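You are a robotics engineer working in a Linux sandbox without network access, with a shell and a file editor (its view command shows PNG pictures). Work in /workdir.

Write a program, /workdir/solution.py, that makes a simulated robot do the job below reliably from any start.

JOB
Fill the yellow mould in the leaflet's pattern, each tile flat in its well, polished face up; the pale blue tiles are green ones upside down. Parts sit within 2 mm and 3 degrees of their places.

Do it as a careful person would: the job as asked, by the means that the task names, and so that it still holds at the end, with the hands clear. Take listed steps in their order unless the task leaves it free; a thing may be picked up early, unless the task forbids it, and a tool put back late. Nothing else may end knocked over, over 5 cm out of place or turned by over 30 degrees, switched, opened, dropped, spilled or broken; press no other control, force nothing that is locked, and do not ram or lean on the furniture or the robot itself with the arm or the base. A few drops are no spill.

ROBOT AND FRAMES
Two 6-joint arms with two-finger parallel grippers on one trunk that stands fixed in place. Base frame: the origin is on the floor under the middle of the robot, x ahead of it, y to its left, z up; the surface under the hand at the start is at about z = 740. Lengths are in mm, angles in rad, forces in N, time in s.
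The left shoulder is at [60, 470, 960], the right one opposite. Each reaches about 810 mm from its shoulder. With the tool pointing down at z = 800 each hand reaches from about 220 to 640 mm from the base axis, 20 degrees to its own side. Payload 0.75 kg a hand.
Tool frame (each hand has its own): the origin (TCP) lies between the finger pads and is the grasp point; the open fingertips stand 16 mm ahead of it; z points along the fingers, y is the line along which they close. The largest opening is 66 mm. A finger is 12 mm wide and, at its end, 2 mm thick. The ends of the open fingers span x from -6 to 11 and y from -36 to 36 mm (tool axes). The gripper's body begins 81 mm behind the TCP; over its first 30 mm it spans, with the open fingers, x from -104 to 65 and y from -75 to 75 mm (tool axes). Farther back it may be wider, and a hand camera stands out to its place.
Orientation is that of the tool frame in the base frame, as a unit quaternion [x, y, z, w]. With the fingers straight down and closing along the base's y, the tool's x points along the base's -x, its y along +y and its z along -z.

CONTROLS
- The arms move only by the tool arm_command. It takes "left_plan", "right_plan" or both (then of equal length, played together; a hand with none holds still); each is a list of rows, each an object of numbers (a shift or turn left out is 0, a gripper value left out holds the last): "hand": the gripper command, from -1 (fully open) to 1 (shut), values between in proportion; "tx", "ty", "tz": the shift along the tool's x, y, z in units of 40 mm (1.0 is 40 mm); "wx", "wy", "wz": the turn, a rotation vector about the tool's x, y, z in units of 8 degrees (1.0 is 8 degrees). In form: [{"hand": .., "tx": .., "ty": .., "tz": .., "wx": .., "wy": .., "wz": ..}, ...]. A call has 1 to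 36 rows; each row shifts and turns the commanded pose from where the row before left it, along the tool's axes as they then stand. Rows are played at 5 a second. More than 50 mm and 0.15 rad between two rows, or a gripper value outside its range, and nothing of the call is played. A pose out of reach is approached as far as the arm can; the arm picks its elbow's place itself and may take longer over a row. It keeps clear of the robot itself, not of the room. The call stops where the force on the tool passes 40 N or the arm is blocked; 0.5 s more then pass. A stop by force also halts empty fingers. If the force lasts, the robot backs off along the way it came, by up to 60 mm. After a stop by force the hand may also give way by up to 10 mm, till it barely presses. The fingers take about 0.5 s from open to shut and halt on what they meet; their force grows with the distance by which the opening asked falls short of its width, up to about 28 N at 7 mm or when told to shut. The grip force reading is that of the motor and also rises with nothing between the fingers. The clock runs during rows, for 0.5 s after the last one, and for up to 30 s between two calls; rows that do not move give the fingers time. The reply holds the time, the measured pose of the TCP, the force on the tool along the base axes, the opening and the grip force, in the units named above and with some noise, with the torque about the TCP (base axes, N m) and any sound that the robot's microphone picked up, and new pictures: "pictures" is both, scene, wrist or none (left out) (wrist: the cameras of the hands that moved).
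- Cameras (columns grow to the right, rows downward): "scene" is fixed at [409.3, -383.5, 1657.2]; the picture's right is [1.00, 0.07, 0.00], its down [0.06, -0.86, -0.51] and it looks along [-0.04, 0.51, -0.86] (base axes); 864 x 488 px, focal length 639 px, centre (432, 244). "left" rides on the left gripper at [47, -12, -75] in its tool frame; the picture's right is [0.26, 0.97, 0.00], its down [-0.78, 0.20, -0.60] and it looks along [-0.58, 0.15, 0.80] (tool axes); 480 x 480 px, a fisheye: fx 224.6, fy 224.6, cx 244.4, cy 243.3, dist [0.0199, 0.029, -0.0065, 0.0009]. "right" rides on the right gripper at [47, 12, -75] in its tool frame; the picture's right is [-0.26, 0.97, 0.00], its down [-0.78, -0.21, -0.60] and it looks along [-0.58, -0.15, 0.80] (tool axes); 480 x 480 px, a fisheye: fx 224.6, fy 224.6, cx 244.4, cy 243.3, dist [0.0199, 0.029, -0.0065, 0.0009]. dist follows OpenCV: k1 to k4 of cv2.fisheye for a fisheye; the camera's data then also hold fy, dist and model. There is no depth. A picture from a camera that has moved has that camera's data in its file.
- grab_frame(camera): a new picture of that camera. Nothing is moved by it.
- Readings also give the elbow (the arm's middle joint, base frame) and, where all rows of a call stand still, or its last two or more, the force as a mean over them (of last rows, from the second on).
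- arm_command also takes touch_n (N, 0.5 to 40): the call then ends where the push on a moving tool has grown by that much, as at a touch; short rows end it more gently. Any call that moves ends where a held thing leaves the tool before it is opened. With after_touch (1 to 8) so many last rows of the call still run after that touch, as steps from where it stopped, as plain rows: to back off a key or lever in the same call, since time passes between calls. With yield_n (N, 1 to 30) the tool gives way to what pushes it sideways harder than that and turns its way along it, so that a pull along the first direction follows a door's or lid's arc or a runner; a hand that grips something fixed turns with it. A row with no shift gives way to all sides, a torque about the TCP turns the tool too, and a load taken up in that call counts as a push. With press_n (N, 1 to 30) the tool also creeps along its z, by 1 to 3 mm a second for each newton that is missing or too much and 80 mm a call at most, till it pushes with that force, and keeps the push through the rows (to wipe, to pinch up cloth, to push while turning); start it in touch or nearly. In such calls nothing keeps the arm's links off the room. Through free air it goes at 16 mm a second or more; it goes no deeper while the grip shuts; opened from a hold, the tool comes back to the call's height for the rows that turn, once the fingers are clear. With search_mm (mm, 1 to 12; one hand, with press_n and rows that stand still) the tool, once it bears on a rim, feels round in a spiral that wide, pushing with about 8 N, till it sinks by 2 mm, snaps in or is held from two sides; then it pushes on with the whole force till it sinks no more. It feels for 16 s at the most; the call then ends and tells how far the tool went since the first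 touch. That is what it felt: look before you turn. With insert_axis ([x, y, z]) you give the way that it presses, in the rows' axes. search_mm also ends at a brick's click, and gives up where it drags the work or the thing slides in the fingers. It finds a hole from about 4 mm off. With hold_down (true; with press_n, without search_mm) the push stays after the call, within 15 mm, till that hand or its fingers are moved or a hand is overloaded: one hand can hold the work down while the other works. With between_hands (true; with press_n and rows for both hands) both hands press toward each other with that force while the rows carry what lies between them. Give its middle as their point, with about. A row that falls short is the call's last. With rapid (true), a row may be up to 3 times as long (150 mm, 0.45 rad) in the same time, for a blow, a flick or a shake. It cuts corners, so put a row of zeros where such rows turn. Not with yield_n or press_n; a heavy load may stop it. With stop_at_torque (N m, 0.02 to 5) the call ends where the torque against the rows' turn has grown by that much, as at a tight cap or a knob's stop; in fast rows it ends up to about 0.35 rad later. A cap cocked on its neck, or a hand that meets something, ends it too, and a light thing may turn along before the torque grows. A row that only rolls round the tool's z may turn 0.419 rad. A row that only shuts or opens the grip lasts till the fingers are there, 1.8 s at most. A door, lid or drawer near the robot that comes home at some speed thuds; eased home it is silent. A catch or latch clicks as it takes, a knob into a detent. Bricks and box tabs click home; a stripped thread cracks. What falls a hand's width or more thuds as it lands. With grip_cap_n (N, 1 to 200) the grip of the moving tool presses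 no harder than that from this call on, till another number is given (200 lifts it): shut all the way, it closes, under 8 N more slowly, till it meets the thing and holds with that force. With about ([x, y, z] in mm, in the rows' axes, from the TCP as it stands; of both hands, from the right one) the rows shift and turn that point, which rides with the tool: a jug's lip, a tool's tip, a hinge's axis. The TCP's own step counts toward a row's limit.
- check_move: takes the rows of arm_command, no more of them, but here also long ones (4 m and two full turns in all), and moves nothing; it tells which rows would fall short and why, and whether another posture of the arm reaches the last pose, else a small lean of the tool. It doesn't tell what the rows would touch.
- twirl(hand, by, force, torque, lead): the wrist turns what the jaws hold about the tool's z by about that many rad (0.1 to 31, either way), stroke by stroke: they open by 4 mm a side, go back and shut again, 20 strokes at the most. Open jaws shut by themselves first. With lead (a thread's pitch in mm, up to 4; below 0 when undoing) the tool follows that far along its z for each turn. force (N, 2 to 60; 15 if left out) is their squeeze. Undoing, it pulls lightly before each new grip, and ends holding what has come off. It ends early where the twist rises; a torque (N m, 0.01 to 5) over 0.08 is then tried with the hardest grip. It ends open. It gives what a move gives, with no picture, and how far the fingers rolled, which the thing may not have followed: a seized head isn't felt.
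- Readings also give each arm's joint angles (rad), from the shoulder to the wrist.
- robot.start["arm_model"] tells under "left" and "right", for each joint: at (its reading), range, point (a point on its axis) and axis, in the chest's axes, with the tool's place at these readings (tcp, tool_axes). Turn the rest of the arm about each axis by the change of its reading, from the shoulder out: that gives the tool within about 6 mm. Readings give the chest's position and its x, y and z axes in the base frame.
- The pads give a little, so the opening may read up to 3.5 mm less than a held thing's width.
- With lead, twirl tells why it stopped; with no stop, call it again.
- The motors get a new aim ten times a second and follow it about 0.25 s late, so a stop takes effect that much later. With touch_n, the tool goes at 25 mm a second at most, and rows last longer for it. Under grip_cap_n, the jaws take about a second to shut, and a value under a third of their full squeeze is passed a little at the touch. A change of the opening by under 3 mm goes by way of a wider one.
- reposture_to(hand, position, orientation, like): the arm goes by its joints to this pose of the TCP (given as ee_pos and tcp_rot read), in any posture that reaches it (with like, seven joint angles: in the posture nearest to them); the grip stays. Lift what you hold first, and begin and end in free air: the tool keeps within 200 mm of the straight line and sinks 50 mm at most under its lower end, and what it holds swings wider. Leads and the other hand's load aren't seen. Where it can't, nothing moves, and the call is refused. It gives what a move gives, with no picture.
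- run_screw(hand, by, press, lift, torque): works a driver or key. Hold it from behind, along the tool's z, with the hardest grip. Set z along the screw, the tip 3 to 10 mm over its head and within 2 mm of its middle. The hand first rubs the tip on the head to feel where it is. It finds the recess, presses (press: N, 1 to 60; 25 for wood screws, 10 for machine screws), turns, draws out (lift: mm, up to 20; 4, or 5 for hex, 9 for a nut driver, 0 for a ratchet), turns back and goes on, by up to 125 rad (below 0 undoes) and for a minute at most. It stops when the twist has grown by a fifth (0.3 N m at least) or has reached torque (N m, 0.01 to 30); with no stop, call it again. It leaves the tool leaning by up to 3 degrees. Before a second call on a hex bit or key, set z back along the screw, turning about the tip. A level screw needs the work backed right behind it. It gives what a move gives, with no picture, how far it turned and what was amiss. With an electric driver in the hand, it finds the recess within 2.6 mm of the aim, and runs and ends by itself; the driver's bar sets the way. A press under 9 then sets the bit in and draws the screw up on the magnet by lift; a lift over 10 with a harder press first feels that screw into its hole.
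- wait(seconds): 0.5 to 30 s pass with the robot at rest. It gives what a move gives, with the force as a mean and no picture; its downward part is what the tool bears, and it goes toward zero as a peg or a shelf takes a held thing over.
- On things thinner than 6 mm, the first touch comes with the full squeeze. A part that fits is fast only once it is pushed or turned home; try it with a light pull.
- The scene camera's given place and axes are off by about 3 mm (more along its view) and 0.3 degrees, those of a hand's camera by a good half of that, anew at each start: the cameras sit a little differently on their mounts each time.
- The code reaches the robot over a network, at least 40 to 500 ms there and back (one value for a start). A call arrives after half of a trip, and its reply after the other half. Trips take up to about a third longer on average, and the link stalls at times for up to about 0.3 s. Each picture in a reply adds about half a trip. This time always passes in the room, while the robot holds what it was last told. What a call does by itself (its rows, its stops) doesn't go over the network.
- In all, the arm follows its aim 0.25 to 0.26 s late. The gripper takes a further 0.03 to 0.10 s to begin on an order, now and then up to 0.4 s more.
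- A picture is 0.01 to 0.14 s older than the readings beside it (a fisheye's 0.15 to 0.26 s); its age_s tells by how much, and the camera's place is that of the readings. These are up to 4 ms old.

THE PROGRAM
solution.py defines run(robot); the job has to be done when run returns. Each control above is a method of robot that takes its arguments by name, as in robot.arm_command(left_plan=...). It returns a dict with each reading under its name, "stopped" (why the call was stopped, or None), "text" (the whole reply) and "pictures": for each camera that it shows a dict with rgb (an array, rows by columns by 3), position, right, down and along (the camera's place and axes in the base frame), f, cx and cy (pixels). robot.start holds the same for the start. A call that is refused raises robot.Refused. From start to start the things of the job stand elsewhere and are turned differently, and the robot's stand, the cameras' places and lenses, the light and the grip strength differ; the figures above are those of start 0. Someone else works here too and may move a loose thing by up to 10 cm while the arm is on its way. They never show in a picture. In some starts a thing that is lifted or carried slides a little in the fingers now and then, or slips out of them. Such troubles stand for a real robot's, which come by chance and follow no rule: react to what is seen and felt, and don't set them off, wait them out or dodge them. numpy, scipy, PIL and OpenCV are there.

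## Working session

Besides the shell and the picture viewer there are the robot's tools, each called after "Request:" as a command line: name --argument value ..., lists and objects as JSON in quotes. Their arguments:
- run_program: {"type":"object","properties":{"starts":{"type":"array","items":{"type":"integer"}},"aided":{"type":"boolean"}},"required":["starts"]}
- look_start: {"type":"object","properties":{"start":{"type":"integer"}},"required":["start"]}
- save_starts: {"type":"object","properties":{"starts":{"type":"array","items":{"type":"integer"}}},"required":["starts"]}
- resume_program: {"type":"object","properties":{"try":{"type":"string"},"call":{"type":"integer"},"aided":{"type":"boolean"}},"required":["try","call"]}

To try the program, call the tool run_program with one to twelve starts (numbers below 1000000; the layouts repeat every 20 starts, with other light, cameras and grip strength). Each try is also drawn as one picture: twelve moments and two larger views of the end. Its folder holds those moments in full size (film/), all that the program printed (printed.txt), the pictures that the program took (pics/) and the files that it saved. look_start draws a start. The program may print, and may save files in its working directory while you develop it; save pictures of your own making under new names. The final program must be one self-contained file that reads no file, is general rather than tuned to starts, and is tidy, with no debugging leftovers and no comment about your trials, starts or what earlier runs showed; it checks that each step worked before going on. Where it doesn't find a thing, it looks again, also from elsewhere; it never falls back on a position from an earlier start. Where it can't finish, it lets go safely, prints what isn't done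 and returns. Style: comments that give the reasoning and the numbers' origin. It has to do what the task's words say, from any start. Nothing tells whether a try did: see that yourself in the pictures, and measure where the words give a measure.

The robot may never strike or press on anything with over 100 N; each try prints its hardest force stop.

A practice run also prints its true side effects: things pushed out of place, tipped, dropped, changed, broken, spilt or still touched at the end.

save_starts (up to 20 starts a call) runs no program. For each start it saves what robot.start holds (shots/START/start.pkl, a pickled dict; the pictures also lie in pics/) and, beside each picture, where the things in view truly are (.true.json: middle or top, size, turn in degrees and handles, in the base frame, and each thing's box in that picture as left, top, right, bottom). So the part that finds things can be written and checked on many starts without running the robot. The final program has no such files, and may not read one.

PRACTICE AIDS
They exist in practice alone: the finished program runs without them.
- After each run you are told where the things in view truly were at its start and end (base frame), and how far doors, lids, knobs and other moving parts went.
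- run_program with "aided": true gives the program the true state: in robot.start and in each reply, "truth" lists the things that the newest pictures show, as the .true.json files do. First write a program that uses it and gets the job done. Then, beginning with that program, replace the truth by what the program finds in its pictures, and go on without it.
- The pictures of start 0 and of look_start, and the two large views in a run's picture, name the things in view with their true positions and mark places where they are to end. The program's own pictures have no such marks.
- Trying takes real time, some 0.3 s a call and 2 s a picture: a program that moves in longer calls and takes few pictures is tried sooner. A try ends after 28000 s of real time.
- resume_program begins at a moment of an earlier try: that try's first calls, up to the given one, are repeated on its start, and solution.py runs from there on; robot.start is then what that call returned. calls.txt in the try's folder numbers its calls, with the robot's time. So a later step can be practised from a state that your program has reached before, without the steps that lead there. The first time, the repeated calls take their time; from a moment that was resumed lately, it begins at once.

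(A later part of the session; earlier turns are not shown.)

View /workdir/v/ends.png

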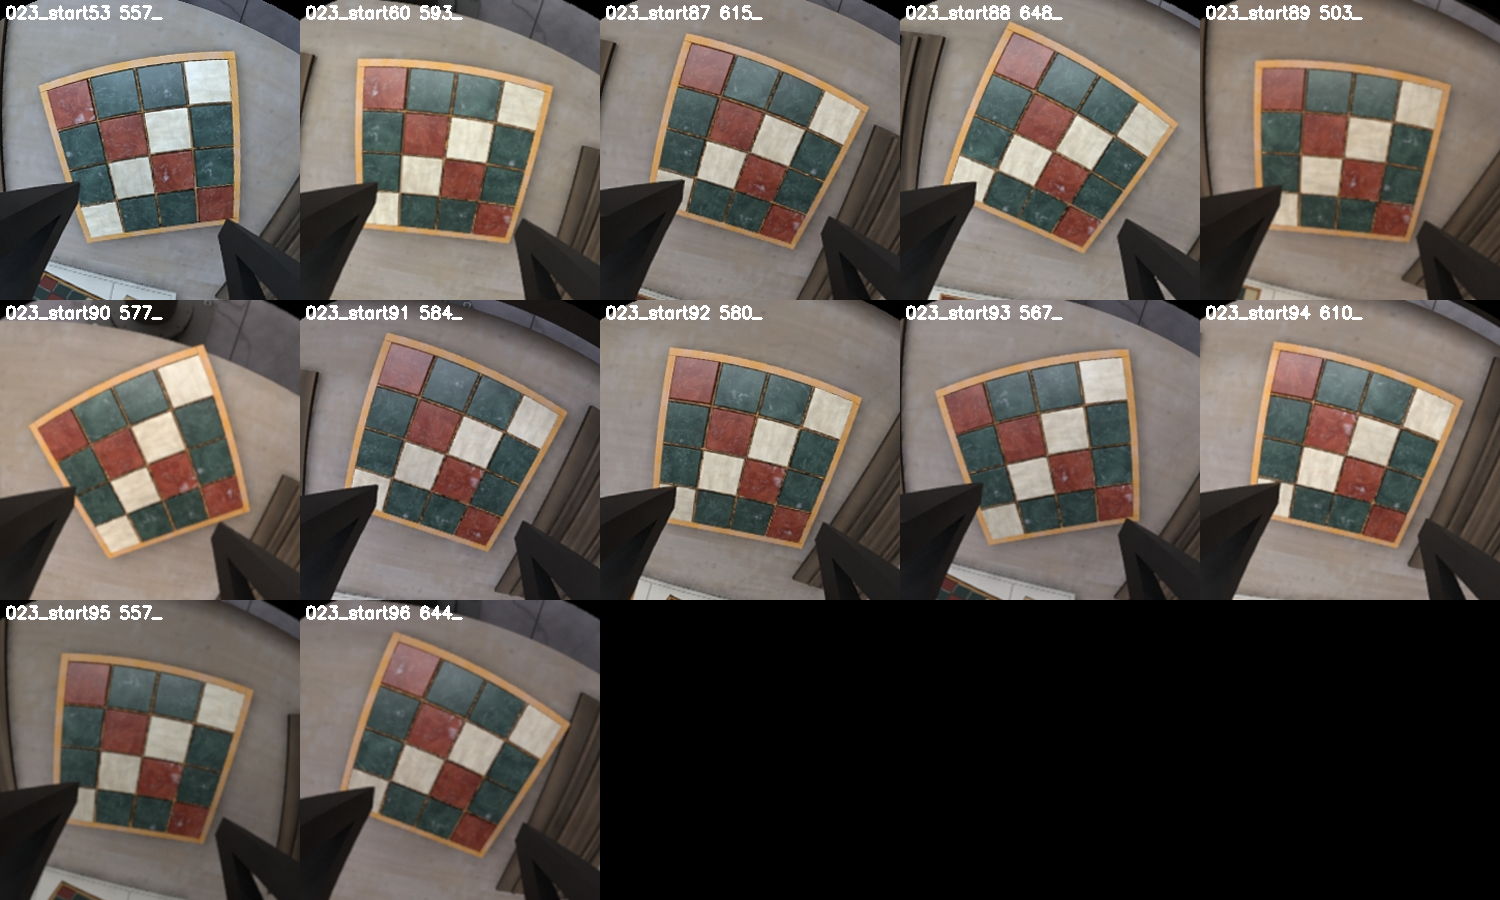

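View /workdir/runs/023_start90/film.png

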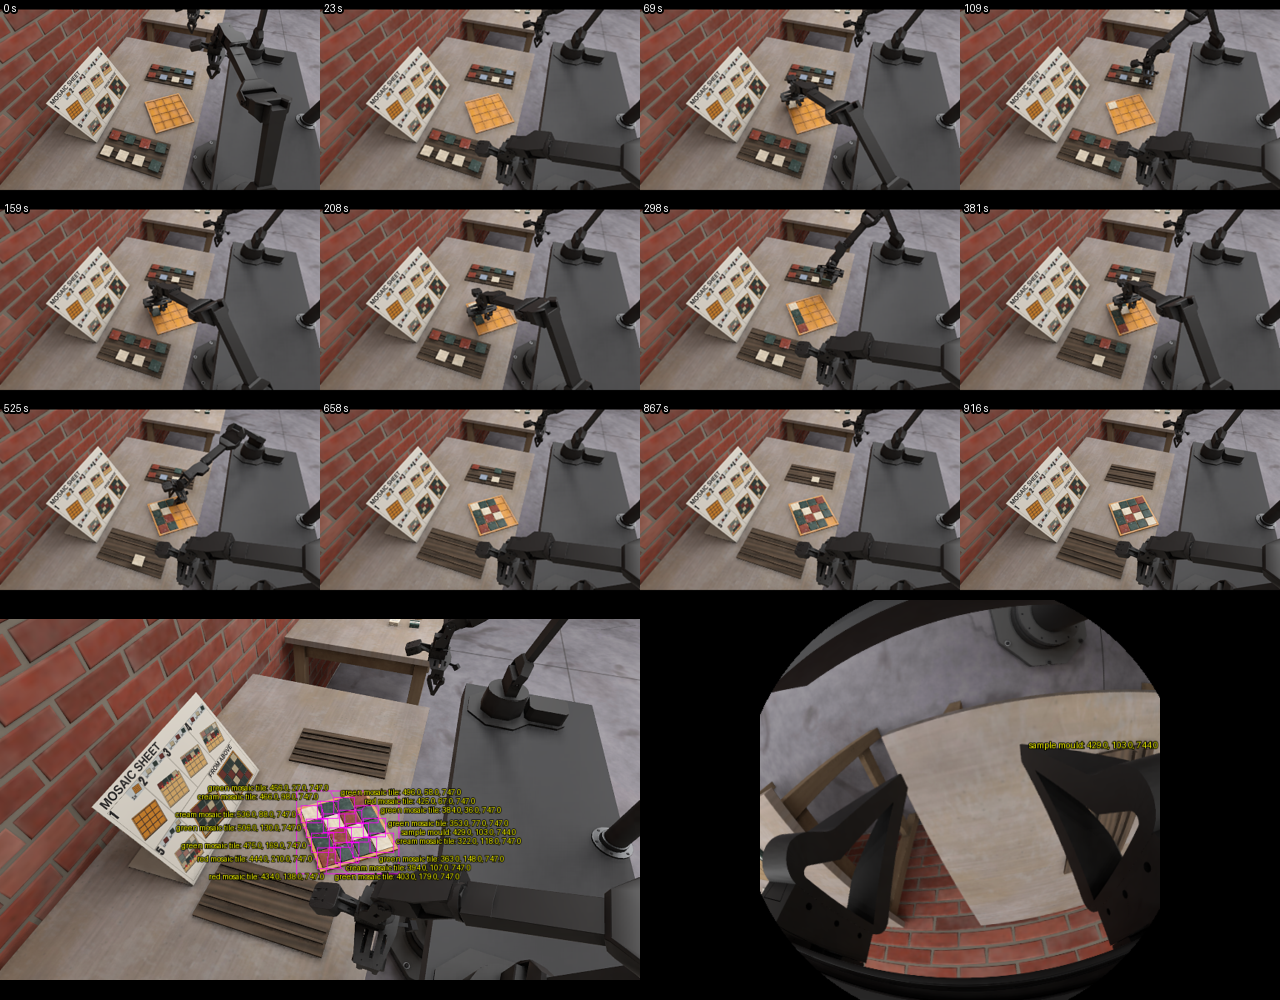

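```bash
cd /workdir && cat src/a_geom.py src/b_vision.py
```

```text
import copy
import functools
import itertools
from collections import Counter
from contextlib import suppress

import cv2
import numpy as np
from scipy.ndimage import gaussian_filter1d, maximum_filter1d, minimum_filter1d
from scipy.optimize import linear_sum_assignment
from scipy.signal import argrelmax
from scipy.spatial.transform import Rotation

DEG = np.pi / 180
UP = np.array([0.0, 0.0, 1.0])

# Sizes in mm, measured in close hand-camera pictures. Heights are above the floor.
TABLE = 740.0
HALF = {"tile": np.array([24.0, 24.0, 4.0]),
        "mould": np.array([110.0, 110.0, 4.0]),
        "rack": np.array([161.0, 85.5, 3.0])}
PITCH = 51.0                 # from well to well; a well is 49.5 wide
RIM_INSIDE = 101.2           # from the mould's middle to the inside of its rim
RIB_TOP = TABLE + 7.4
WELL_FLOOR = TABLE + 3.0
RAIL_TOP = TABLE + 16.0
BEVEL = 0.5                  # radius of a tile's edges
RACK_ROW = 44.0              # from a rack's middle to each of its two rows of tiles
RAILS = (155.0, 16.0)        # half the length and half the width of the pair of rails under a row
SLOTS = [(x, y) for x in (-120, -40, 40, 120) for y in (-RACK_ROW, RACK_ROW)]
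TIP = np.array([3.3, 0.0, 16.6])   # middle of the fingers' end edges in the tool frame
TIP_HALF = 5.0                     # half the length of that edge


# ---------------------------------------------------------------- geometry

def pose(R, p):
    T = np.eye(4)
    T[:3, :3], T[:3, 3] = R, p
    return T


def shift(x, y, z):
    return pose(np.eye(3), (x, y, z))


def inv(T):
    return pose(T[:3, :3].T, -T[:3, :3].T @ T[:3, 3])


def rot(v):
    return cv2.Rodrigues(np.asarray(v, float))[0]


def rotvec(R):
    return Rotation.from_matrix(R).as_rotvec()


def turn(x, y, z):
    return pose(rot((x, y, z)), np.zeros(3))


def flat(x, y, z, yaw):
    return pose(rot(UP * yaw), (x, y, z))


def apply(T, P):
    return np.asarray(P, float) @ T[:3, :3].T + T[:3, 3]


def yaw_of(T):
    return np.arctan2(T[1, 0], T[0, 0])


def tilt_of(T):
    return np.arccos(np.clip(T[2, 2], -1, 1))


def wrap(angle, period=2 * np.pi):
    return (angle + period / 2) % period - period / 2


def difference(A, B):
    """The shift and the turn (base axes) that take pose B to pose A."""
    return np.r_[A[:3, 3] - B[:3, 3], rotvec(A[:3, :3] @ B[:3, :3].T)]


def moved(T, d):
    """The inverse of difference: T shifted and turned about its own origin."""
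    return pose(rot(d[3:]) @ T[:3, :3], T[:3, 3] + d[:3])


def raised(T, dz):
    return shift(0, 0, dz) @ T


def distance(A, B):
    return np.linalg.norm(A[:2, 3] - B[:2, 3])


def unit(v):
    return v / (np.linalg.norm(v, axis=-1, keepdims=True) + 1e-12)


def orthonormal(columns):
    u, _, vt = np.linalg.svd(np.array(columns, float).T)
    return u @ vt


def squared(T, like):
    """T turned about its own z by the quarter turns that bring it nearest to the pose like."""
    off = yaw_of(inv(like) @ T)
    return T @ turn(0, 0, wrap(off, np.pi / 2) - off)


class Trouble(Exception):
    """Something isn't as expected: the step is given up and the table is looked over again."""


class Thing:
    """A tile, the mould or a rack: a box whose pose T is that of its middle, z up."""

    def __init__(self, colour, T):
        self.colour, self.T = colour, T       # of a tile, the colour of its upper face
        self.kind = colour if colour in HALF else "tile"
        self.half = HALF[self.kind]
        self.level = T[2, 3]                  # height of its middle if it lies flat, else None
        self.filled = {}                      # the mould's wells that hold a tile
        self.doubtful = set()                 # those of them in which it may not lie flat

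    def corners(self):
        return apply(self.T, np.array(list(itertools.product((-1, 1), repeat=3))) * self.half)

    def outside(self, P):
        """How far these points lie beside its outline, seen from above; below 0 within it."""
        local = (np.asarray(P)[..., :2] - self.T[:2, 3]) @ rot(UP * yaw_of(self.T))[:2, :2]
        return (abs(local) - self.half[:2]).max(-1)
# ---------------------------------------------------------------- pictures

# Colours as (mean log brightness, log red/green, log green/blue) relative to the table, which
# takes out each camera's exposure and cast: the mean and the spread seen over many pictures.
COLOURS = {"table": ((-0.03, 0.00, 0.00), (0.20, 0.04, 0.04)),
           "mould": ((-0.15, 0.30, 0.62), (0.35, 0.11, 0.24)),
           "red": ((-0.53, 0.54, 0.11), (0.30, 0.17, 0.08)),
           "green": ((-0.58, -0.27, -0.01), (0.35, 0.10, 0.05)),
           "blue": ((0.15, -0.16, -0.18), (0.28, 0.05, 0.05)),
           "cream": ((0.33, -0.02, 0.04), (0.13, 0.035, 0.04)),
           "rack": ((-0.85, 0.10, 0.10), (0.30, 0.06, 0.06)),
           "robot": ((-1.30, -0.04, -0.04), (0.45, 0.07, 0.07)),
           "red glare": ((-0.15, 0.23, -0.01), (0.18, 0.07, 0.05)),
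           "green glare": ((-0.12, -0.18, -0.05), (0.18, 0.05, 0.04)),
           "shaded": ((-1.42, -0.15, 0.13), (0.22, 0.06, 0.05))}   # a green face held upright
SHADOW = 0.75   # the light that is left under the hand, where cream is as dim as the table
LABEL = {name: i for i, name in enumerate(COLOURS)}
# A polished face that mirrors the lamp looks pale, and a green one then nearly blue. So green
# and blue tiles are searched for alike, and a face counts as green once it was seen dark.
GREENISH = ["green", "green glare", "blue"]
LOOKS = {"mould": ["mould"], "rack": ["rack"], "cream": ["cream"], "red": ["red", "red glare"],
         "green": GREENISH, "blue": GREENISH, "shaded": ["shaded", "green"]}
PALE = ["blue", "green glare", "red glare"]
OPPONENT = np.array([[1 / 3, 1 / 3, 1 / 3], [1, -1, 0], [0, 1, -1]])

# A finger in the tool frame, y counted outward from its pad: three straight pieces of its
# outline as the hand camera sees it (fitted to 40 cameras' pictures), and a hull around it.
FINGER_LINES = [((7.0, 0.2, 16.6), (0.5, 0.2, 16.6), 6),
                ((-3.2, 0.64, 12.0), (-23.1, 6.06, -43.4), 28),
                ((13.5, 13.8, -9.6), (8.45, 4.5, 14.1), 20)]
FINGER_HULL = np.array([(8.6, 0, 17), (-2, 0, 17), (8.4, 4, 17), (15, 16.5, -16), (22, 27, -30),
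                        (26, 34, -48), (30, 40, -72), (-34, 8, -72), (26, 8, -72)], float)
IMAGE_CIRCLE = 262   # px; beyond it a hand camera's picture is dim or black
BODY_ROW = 435       # the gripper's body fills a hand camera's picture below this row

# Kinds of edge: any change, a bright line, the end of the yellow, the end of a face's own colour.
STEP, RIDGE, RIM, SEAM = range(4)


class Picture:
    def __init__(self, data):
        self.rgb = data["rgb"].astype(np.float32)
        self.focal = np.array([data["f"], data.get("fy", data["f"])])
        self.centre = np.array([data["cx"], data["cy"]])
        self.dist = data["dist"] if data.get("model") == "fisheye" else None
        self.T = pose(orthonormal([data["right"], data["down"], data["along"]]), data["position"])
        self.table = np.array([147.0, 138.0, 132.0])   # the table's colour in this camera
        self.usable = np.ones(self.rgb.shape[:2], np.float32)
        self.smooth = cv2.GaussianBlur(self.rgb, (0, 0), 0.7)

    def project(self, P):
        """Pixels of points given in the camera's own frame."""
        if self.dist is None:
            return P[..., :2] / np.maximum(P[..., 2:], 1e-6) * self.focal + self.centre
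        r = np.hypot(P[..., 0], P[..., 1]) + 1e-9
        angle = np.minimum(np.arctan2(r, P[..., 2]), 1.6)
        bent = angle * np.polyval([*self.dist[::-1], 1], angle ** 2)
        return P[..., :2] * (bent / r)[..., None] * self.focal + self.centre

    def pixels(self, P):
        """Pixels of points given in the frame that the camera's pose T is given in."""
        return self.project(apply(inv(self.T), P))

    def sample(self, image, uv):
        grid = uv.astype(np.float32).reshape(len(uv), -1, 2)
        out = cv2.remap(image, grid[..., 0], grid[..., 1], cv2.INTER_LINEAR)
        return out.reshape(uv.shape[:-1] + image.shape[2:])

    def hide_gripper(self, mount, opening):
        rows, cols = np.indices(self.usable.shape)
        mask = np.hypot(cols - self.centre[0], rows - self.centre[1]) < IMAGE_CIRCLE
        mask = (mask & (rows < BODY_ROW)).astype(np.uint8)
        ends = np.array(list(itertools.combinations(FINGER_HULL, 2)))
        steps = np.linspace(0, 1, 24)[:, None, None]
        finger = ends[:, 0] * steps + ends[:, 1] * (1 - steps) + (0, opening / 2, 0)
        for side in (-1, 1):
            uv = self.project(apply(inv(mount), finger.reshape(-1, 3) * (1, side, 1)))
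            cv2.fillConvexPoly(mask, cv2.convexHull(np.round(uv).astype(np.int32)), 0)
        self.usable = cv2.erode(mask, np.ones((5, 5)), borderValue=0).astype(np.float32)

    def hide(self, thing):
        corners = thing.corners()
        edges = np.vstack([np.linspace(a, b, 6) for a, b in itertools.combinations(corners, 2)])
        hull = cv2.convexHull(np.round(self.pixels(edges)).astype(np.int32))
        cv2.fillConvexPoly(self.usable, hull, 0)
        cv2.polylines(self.usable, [hull], True, 0, 5)

    def balance(self):
        """Learns the table's colour from the bright, greyish spots in the middle of its top."""
        patch = np.broadcast_arrays(np.arange(330, 660, 6), np.arange(-330, 560, 6)[:, None], TABLE)
        rgb = self.sample(self.rgb, self.pixels(np.stack(patch, axis=-1))).reshape(-1, 3)
        level = rgb.mean(1)
        greyish = (level > 70) & (np.ptp(rgb, axis=1) < 0.4 * level)
        if greyish.sum() > 30:
            self.table = np.median(rgb[greyish], axis=0)

    def shade(self, rgb):
        return np.log((rgb + 4) / (self.table + 4)) @ OPPONENT.T

    def labels(self, P):
        """The colour class at these points; -1 where the picture doesn't show them."""
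        uv = self.pixels(P)
        shade = self.shade(self.sample(self.smooth, uv))
        cost = [(((shade - mean) / spread) ** 2).sum(-1) + 2 * np.log(spread).sum()
                for mean, spread in COLOURS.values()]
        return np.where(self.sample(self.usable, uv) > 0.99, np.argmin(cost, axis=0), -1)

    def edge_strength(self, uv, normal, kind, reach):
        """Offsets along each normal, up to reach px, and how clear an edge lies at each."""
        s = np.arange(-reach.max() - 3.5, reach.max() + 3.51, 0.5)
        line = uv[:, None] + normal[:, None] * s[:, None]
        along = normal[:, None, ::-1] * (1, -1)
        rgb = np.mean([self.sample(self.rgb, line + along * a) for a in (-1.5, -0.5, 0.5, 1.5)], 0)
        rgb = rgb / (rgb.mean(1, keepdims=True) + 15)
        # Hue counts more than brightness: shadows and sheen change only the latter.
        slope = gaussian_filter1d(rgb @ OPPONENT.T, 1.7, axis=1, order=1) * (2, 3, 3)
        step = np.linalg.norm(slope, axis=2)
        # A rib's top is paler than what lies on both sides of it, unlike the fringe of its shadow.
        blue = gaussian_filter1d(rgb[..., 2], 1, axis=1)
        flank = minimum_filter1d(blue, 5, axis=1)
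        pale = blue - np.maximum(np.roll(flank, 5, axis=1), np.roll(flank, -5, axis=1))
        ridge = -8 * gaussian_filter1d(rgb.mean(2), 2.0, axis=1, order=2)
        ridge *= maximum_filter1d(pale, 3, axis=1) > 0.055
        # The normals point inward, so a line ends on the face whose edge it is to find.
        unlike = (rgb - rgb[:, -4:].mean(1, keepdims=True)) @ OPPONENT.T * (2, 3, 3)
        seam = np.maximum(-(slope * unit(unlike)).sum(2), 0)
        strength = np.choose(kind[:, None].astype(int), [step, ridge, step * (slope[..., 2] > 0), seam])
        strength *= self.sample(self.usable, line) > 0.99
        return s[6:-6], strength[:, 6:-6]

    def find_edges(self, uv, normal, kind, reach):
        """Offset of the best edge near each point, and a weight for it (0: none there)."""
        reach = reach + 2.0 * (kind[:, None] == SEAM)      # a seated tile has some play
        s, strength = self.edge_strength(uv, normal, kind, reach)
        left, mid, right = strength[:, :-2], strength[:, 1:-1], strength[:, 2:]
        peak = (mid > left) & (mid >= right) & (left > 0) & (right > 0) & (abs(s[1:-1]) < reach + 0.2)
        nearness = np.exp(-0.7 * (s[1:-1] / reach) ** 2)
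        best = np.argmax(peak * np.tanh(np.abs(mid) / 0.12) * nearness, axis=1)
        left, mid, right, peak = (a[np.arange(len(uv)), best] for a in (left, mid, right, peak))
        offset = s[1:-1][best] + 0.25 * (left - right) / np.minimum(left - 2 * mid + right, -1e-9)
        return offset, peak * np.clip((mid - 0.02) / 0.06, 0, 1)


def among(labels, names):
    return np.isin(labels, [LABEL[name] for name in names])


def face_share(pic, tile, names):
    """The share of the tile's visible upper face that has one of these colours."""
    grid = np.linspace(-19, 19, 9)
    labels = pic.labels(apply(tile.T, np.stack(np.broadcast_arrays(grid, grid[:, None], 4.0), -1)))
    return among(labels, names).sum() / max((labels >= 0).sum(), 20)


def sides_in_place(pic, T):
    """For each side of a tile at T: 1 if its edge is seen there, 0 if not, nan if it can't be told.

    A well allows 0.75 mm either way. An edge that rests on a rib stands out and is raised; seen
    from across the tile, both make it appear farther out, by 2 mm at least.
    """
    across, eye = np.arange(-6, 5.5, 0.2), apply(inv(T), pic.T[:3, 3])
    verdict = np.full((4, 2), np.nan)
    for side, end in itertools.product(range(4), (0, 1)):
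        along = np.linspace(10, 21, 16)[:, None] * (2 * end - 1)
        S = turn(0, 0, side * np.pi / 2)
        uv = pic.pixels(apply(T @ S, np.stack(np.broadcast_arrays(24 + across, along, 3.8), -1)))
        if eye @ S[:3, 0] < 26 and pic.sample(pic.usable, uv)[:, across < 3].min() > 0.99:
            rgb = np.median(pic.sample(pic.rgb, uv), axis=0)      # the median drops the veins
            rgb = rgb / (rgb[:10].mean() + 15) @ OPPONENT.T
            step = np.linalg.norm(gaussian_filter1d(rgb, 2, axis=0, order=1) * (5, 10, 10), axis=1)
            peaks = argrelmax(step)[0]
            # True edges reach 0.2 or more, the marbling 0.06.
            verdict[side, end] = np.any((abs(across[peaks] + 0.2) < 1.5) & (step[peaks] > 0.12))
    return np.fmin(*verdict.T)


def outline(thing, eye, pale=False):
    """Rows of (point, direction, kind, weight, side, line) on the edges seen from eye.

    All is in the thing's frame. Sides 4 and 5 are the mould's ribs, 6 and 7 its seated tiles.
    """
    rows = []
    empty = np.array([[(i, j) not in thing.filled for j in range(4)] for i in range(4)])

    def add(across, along, height, kind=STEP, weight=1.0, middle=0):
        P = np.c_[np.full_like(along, across), along, np.full_like(along, height)] @ R.T + middle
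        group = {RIDGE: 4 + side, SEAM: 6 + side % 2}.get(kind, side)
        line = len(rows) if kind == SEAM else side
        rows.append(np.c_[P, np.tile([*R[:, 1], kind, weight, group, line], (len(P), 1))])

    def spaced(half, gap):
        return np.linspace(-half, half, int(2 * half / gap) + 1)

    def in_empty_well(across, along):
        cells = (np.c_[np.full_like(along, across), along] @ R[:2, :2].T // PITCH + 2).astype(int)
        return empty[cells[:, 0], cells[:, 1]]

    for side in range(4):
        R = rot(UP * side * np.pi / 2)
        out, _, above = eye @ R
        a, b, h = thing.half[side % 2], thing.half[1 - side % 2], thing.half[2]
        gap, bevel = (2.0, BEVEL) if thing.kind == "tile" else (3.0, 0.0)
        # A side that faces the eye shows its lower edge, and its upper one as a crease; a pale
        # face stands out better than its dark sides.
        lower = out > a and not pale
        height = -h + bevel if lower else h - bevel
        ray = unit(np.array([a - out, height - above]))
        add(a - bevel - bevel * ray[1], spaced(b - 3, gap), height + bevel * ray[0],
            RIM if thing.kind == "mould" else STEP)
        if lower and (out - a) > 0.12 * above and thing.kind != "rack":
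            add(a - bevel / 3, spaced(b - 3, 2 * gap), h - bevel / 3, weight=0.4)
        if thing.kind == "mould":
            along = spaced(97, 4)
            if out < RIM_INSIDE - 15:
                add(RIM_INSIDE, along[in_empty_well(90, along)], h)
            along = along[abs(wrap(along, PITCH)) > 4]      # not where the ribs cross
            for rib in (-PITCH, 0, PITCH) if side < 2 else ():
                shows = in_empty_well(rib - 9, along) | in_empty_well(rib + 9, along)
                add(rib, along[shows], RIB_TOP - TABLE - h, RIDGE)
            for middle in map(well_middle, set(thing.filled) - thing.doubtful):
                if out - middle @ R[:, 0] < 20:
                    add(24 - BEVEL / 3, spaced(18, 6), 4 - BEVEL / 3, SEAM, middle=middle)
    return np.vstack(rows)


def hidden(P, eye, tiles):
    """Which of these points lie behind a tile at one of these poses, or closely beside it."""
    out = np.zeros(len(P), bool)
    half = HALF["tile"] + (0.9, 0.9, 0)
    for T in tiles:
        start = apply(inv(T), eye)
        ray = apply(inv(T), P) - start + 1e-9
        a, b = (-half - start) / ray, (half - start) / ray
        enter, leave = np.minimum(a, b).max(1), np.maximum(a, b).min(1)
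        out |= (enter < leave) & (enter < 1) & (leave > 0)
    return out


def edge_terms(pic, P, D, kind, reach):
    """For points P on edges along D: px per mm of shift, the px to the edge seen, its weight."""
    uv = pic.pixels(P)
    normal = unit((pic.pixels(P + 0.1 * D) - uv)[:, ::-1] * (1, -1))
    slope = np.stack([((pic.pixels(P + 0.1 * e) - uv) * normal).sum(1) * 10 for e in np.eye(3)], 1)
    offset, weight = pic.find_edges(uv, normal, kind, reach)
    return slope, offset, weight


def fit(pic, thing, doubt, tiles, reaches=(6, 4, 2.5, 1.5, 1.5)):
    """Moves the thing until its edges lie on those in the picture, searching reaches px far.

    doubt gives how far its x, y, z and the turns about them may be off; tiles may hide edges.
    Returns, for each side of the outline, the share of its visible points that were found
    within 0.8 px (nan for sides out of sight).
    """
    eye, before, spread = pic.T[:3, 3], thing.T, np.asarray(doubt) + 1e-6
    pale = thing.kind == "tile" and face_share(pic, thing, PALE) > 0.5
    for reach in reaches:
        local_eye = apply(inv(thing.T), eye)
        rows = outline(thing, local_eye, pale)
        P, seam = apply(thing.T, rows[:, :3]), rows[:, 6] == SEAM
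        seen = pic.sample(pic.usable, pic.pixels(P)[:, None])[:, 0] > 0.99
        seen &= ~hidden(P, eye, tiles)
        seen &= seam | ~hidden(P, eye, [placed(thing, well) for well in thing.filled])
        if thing.kind == "mould":      # far off and at under 30 degrees, its rim is a few pixels wide
            seen &= np.linalg.norm(eye - P, axis=1) < np.maximum(2 * (eye - P)[:, 2], 150)
        if seen.sum() < 12:
            return np.full(8, np.nan)
        P, seam, D = P[seen], seam[seen], rows[seen, 3:6] @ thing.T[:3, :3].T
        kind, worth, side, line = rows[seen, 6:].T
        slope, offset, weight = edge_terms(pic, P, D, kind, reach)
        # Each edge of a tile may be a little off as a whole: that of a seated one by its play.
        # A side that faces the eye has several edges close together, so it has little say until
        # the others have placed the tile.
        slack = 0.5 * seam * (slope * np.cross(D, UP)).sum(1)
        if thing.kind == "tile":
            facing = local_eye[[0, 1, 0, 1]] * (1, 1, -1, -1) > 24
            slack = np.where(facing & (reach > 2), 0.6 * reach, 0.3)[side.astype(int)]
        J = np.c_[np.c_[slope, np.cross(P - thing.T[:3, 3], slope)] * spread,
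                  slack[:, None] * (line[:, None] == np.unique(line))]
        strayed = np.r_[difference(thing.T, before) / spread, np.zeros(J.shape[1] - 6)]
        step = robust_step(J, offset, weight * worth, strayed, reach)
        thing.T = moved(thing.T, step[:6] * spread)
    found = (weight > 0) & (abs(offset - J @ step) < 0.8)
    # A side counts by the clearer of its two edges.
    edges = [[(side == k) & (worth == w) for w in (1, 0.4)] for k in range(8)]
    return np.array([max([found[edge].mean() for edge in pair if edge.sum() >= 5], default=np.nan)
                     for pair in edges])


def well_middle(well):
    """Where a tile in this well lies in the mould's frame; wells count along its x and y."""
    return np.r_[(np.array(well) - 1.5) * PITCH, WELL_FLOOR - TABLE]


def placed(mould, well):
    return mould.T @ shift(*well_middle(well))


def wrong_wells(pic, mould, tiles):
    """The wells, and like squares around the mould, that don't show the colour that they should."""
    grid, wrong = np.c_[np.argwhere(np.ones((5, 5))) * 8 - 16, np.zeros(25)], []
    seated = [placed(mould, well) for well in mould.filled]
    for well in set(itertools.product(range(-1, 5), repeat=2)) - mould.doubtful:
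        inside, tile = min(well) >= 0 and max(well) < 4, mould.filled.get(well)
        P = apply(placed(mould, well), grid + (0, 0, 4 if tile else -4))
        behind = hidden(P, pic.T[:3, 3], tiles + seated * (not tile))
        labels = np.where(behind, -1, pic.labels(P[None])[0])
        if tile:      # in the shade or in the lamp's glare, only the strong colours are sure
            odd = among(labels, {"mould", "red", "green"} - {tile.colour})
        else:
            odd = among(labels, set(COLOURS) - {"mould", "robot"} if inside else ["mould"])
        if odd.sum() > max(0.8 * (labels >= 0).sum(), 6):
            wrong.append(well)
    return wrong


def robust_step(J, offset, weight, strayed, reach):
    """Least squares with a unit prior, in which ever smaller misfits count as outliers."""
    step = np.zeros(J.shape[1])
    for scale in reach * np.array([1, 0.6, 0.4, 0.3, 0.25, 0.25]):
        w = weight / (1 + ((offset - J @ step) / scale) ** 2) ** 2 / max(scale, 0.6) ** 2
        step = np.linalg.solve(J.T @ (J * w[:, None]) + np.eye(len(step)),
                               J.T @ (w * offset) - strayed)
    return step


def fit_mount(pic, mount, opening):
    """The camera's true pose on the gripper, from the fingers' outline; and the share found."""
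    P = np.vstack([np.linspace(a, b, n) for a, b, n in FINGER_LINES]) + (0, opening / 2, 0)
    D = np.vstack([np.tile(unit(np.subtract(b, a)), (n, 1)) for a, b, n in FINGER_LINES])
    P, D = np.vstack([P, P * (1, -1, 1)]), np.vstack([D, D * (1, -1, 1)])
    spread = np.array([1.5, 1.5, 2.0] + [0.17 * DEG] * 3)   # as the robot's description gives it
    pic.T = mount
    for reach in (14, 9, 5, 3, 2, 1.5):
        slope, offset, weight = edge_terms(pic, P, D, np.full(len(P), STEP), reach)
        J = -np.c_[slope, np.cross(P - pic.T[:3, 3], slope)] * spread
        step = robust_step(J, offset, weight * 4, difference(pic.T, mount) / spread, reach)
        pic.T = moved(pic.T, step * spread)
    return pic.T, np.mean((weight > 0) & (abs(offset) < 0.8))


def find(pic, colour, around, reach, least):
    """Poses of things of this colour within reach of the pose around, and in its plane.

    The picture is laid flat on the things' top and matched with their shape in every turn.
    Returns (score, pose), the best first; a perfect match scores 1.
    """
    kind = colour if colour in HALF else "tile"
    a, b, top = HALF[kind]
    cell, ring = (2.0, 9.0) if kind == "tile" else (3.0, 14.0)
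    n = int((np.hypot(a, b) + ring) / cell) + 1
    x, y = (cell * np.arange(-m, m + 1) for m in (np.broadcast_to(reach, 2) // cell).astype(int) + n)
    labels = pic.labels(apply(around, np.stack(np.broadcast_arrays(x, y[:, None], top), axis=-1)))
    own = among(labels, LOOKS[colour])
    unseen = (labels < 0) | (labels == LABEL["robot"]) & (colour != "shaded")
    # A large thing has to stand on the table; what lies around a tile is merely not tile.
    other = ~own & ~unseen if kind == "tile" else among(labels, ("table", "cream"))
    inside = np.where(unseen, 0.25, np.where(own, 1, -0.5)).astype(np.float32)
    outside = np.where(unseen, 0.4, np.where(other, 1, -1.0 * own)).astype(np.float32)
    gx, gy = np.meshgrid(*[cell * np.arange(-n, n + 1)] * 2)
    yaws = np.arange(-90, 90, 2) if a != b else np.arange(-45, 45, 5 if kind == "tile" else 2)
    scores = []
    for yaw in yaws * DEG:
        u, v = gx * np.cos(yaw) + gy * np.sin(yaw), gy * np.cos(yaw) - gx * np.sin(yaw)
        out = np.maximum(abs(u) - a, abs(v) - b)
        body = (out < -1) & ((out > -10) | (kind == "tile"))
        beside = (out > 2) & (out < ring)
        scores.append(sum(cv2.matchTemplate(image, (part / part.sum()).astype(np.float32),
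                                            cv2.TM_CCORR) * share
                          for image, part, share in ((inside, body, 0.6), (outside, beside, 0.4))))
    best, which = np.max(scores, axis=0), np.argmax(scores, axis=0)
    found = []
    while best.max() > least:
        row, col = np.unravel_index(best.argmax(), best.shape)
        spot = flat(x[col + n], y[row + n], 0, yaws[which[row, col]] * DEG)
        found.append((float(best[row, col]), around @ spot))
        cv2.circle(best, (int(col), int(row)), int(1.5 * a / cell), -1, -1)
    return found


# The leaflet leans back behind the work; laid flat on this plane, it appears about upright.
LEAFLET = shift(740, 0, TABLE) @ turn(0, -55 * DEG, 0)
# Its printed tiles, as (log brightness, log red/green, log green/blue) relative to the paper.
INKS = {"red": (-1.14, 0.57, 0.03), "green": (-1.30, -0.19, 0.01), "cream": (-0.30, 0.04, 0.14)}


def read_leaflet(pic):
    """The pattern of each finished mosaic drawn on the leaflet, row by row from the far left."""
    up, left = np.broadcast_arrays(np.arange(450, -100, -1.5)[:, None], np.arange(600, -400, -1.5))
    sheet = pic.sample(pic.rgb, pic.pixels(apply(LEAFLET, np.stack([up, left, 0 * up], axis=-1))))
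    paper = cv2.blur(cv2.dilate(cv2.blur(sheet, (5, 5)), np.ones((61, 61))), (31, 31))
    ink = (sheet[..., 2] < 0.6 * paper[..., 2]).astype(np.uint8)
    for hole in cv2.findContours(ink, cv2.RETR_LIST, cv2.CHAIN_APPROX_SIMPLE)[0]:
        if cv2.contourArea(hole) < 900:
            cv2.fillPoly(ink, [hole], 1)
    ink = cv2.morphologyEx(ink, cv2.MORPH_OPEN, np.ones((7, 7)))   # takes off lines and letters
    cells = ((np.argwhere(np.ones((4, 4)))[:, ::-1] - 1.5) * PITCH)[:, None]
    cells = cells + 10 * (np.argwhere(np.ones((3, 3))) - 1)
    square = np.float32([(-1, -1), (1, -1), (1, 1), (-1, 1)]) * np.float32(HALF["mould"][0])
    patterns = []
    for blob in cv2.findContours(ink, cv2.RETR_LIST, cv2.CHAIN_APPROX_NONE)[0]:
        points = blob[:, 0].astype(np.float32)
        quad = points[np.argmax(points @ square.T, axis=0)]
        if not 900 < 0.9 * cv2.contourArea(blob) < cv2.contourArea(quad) < 20000:
            continue
        uv = cv2.perspectiveTransform(cells, cv2.getPerspectiveTransform(square, quad))
        shade = np.log((pic.sample(sheet, uv) + 4) / (pic.sample(paper, uv) + 4)) @ OPPONENT.T
        misfit = np.linalg.norm((shade[:, :, None] - list(INKS.values())) * (2, 4, 6), axis=-1)
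        misfit = np.sort(misfit, axis=1)[:, 6]       # most of a cell has to have the colour
        if misfit.min(1).max() < 1 and np.ptp(misfit.argmin(1)) > 0:   # one colour alone: a brick
            patterns.append(tuple(list(INKS)[i] for i in misfit.argmin(1)))
    return patterns
```

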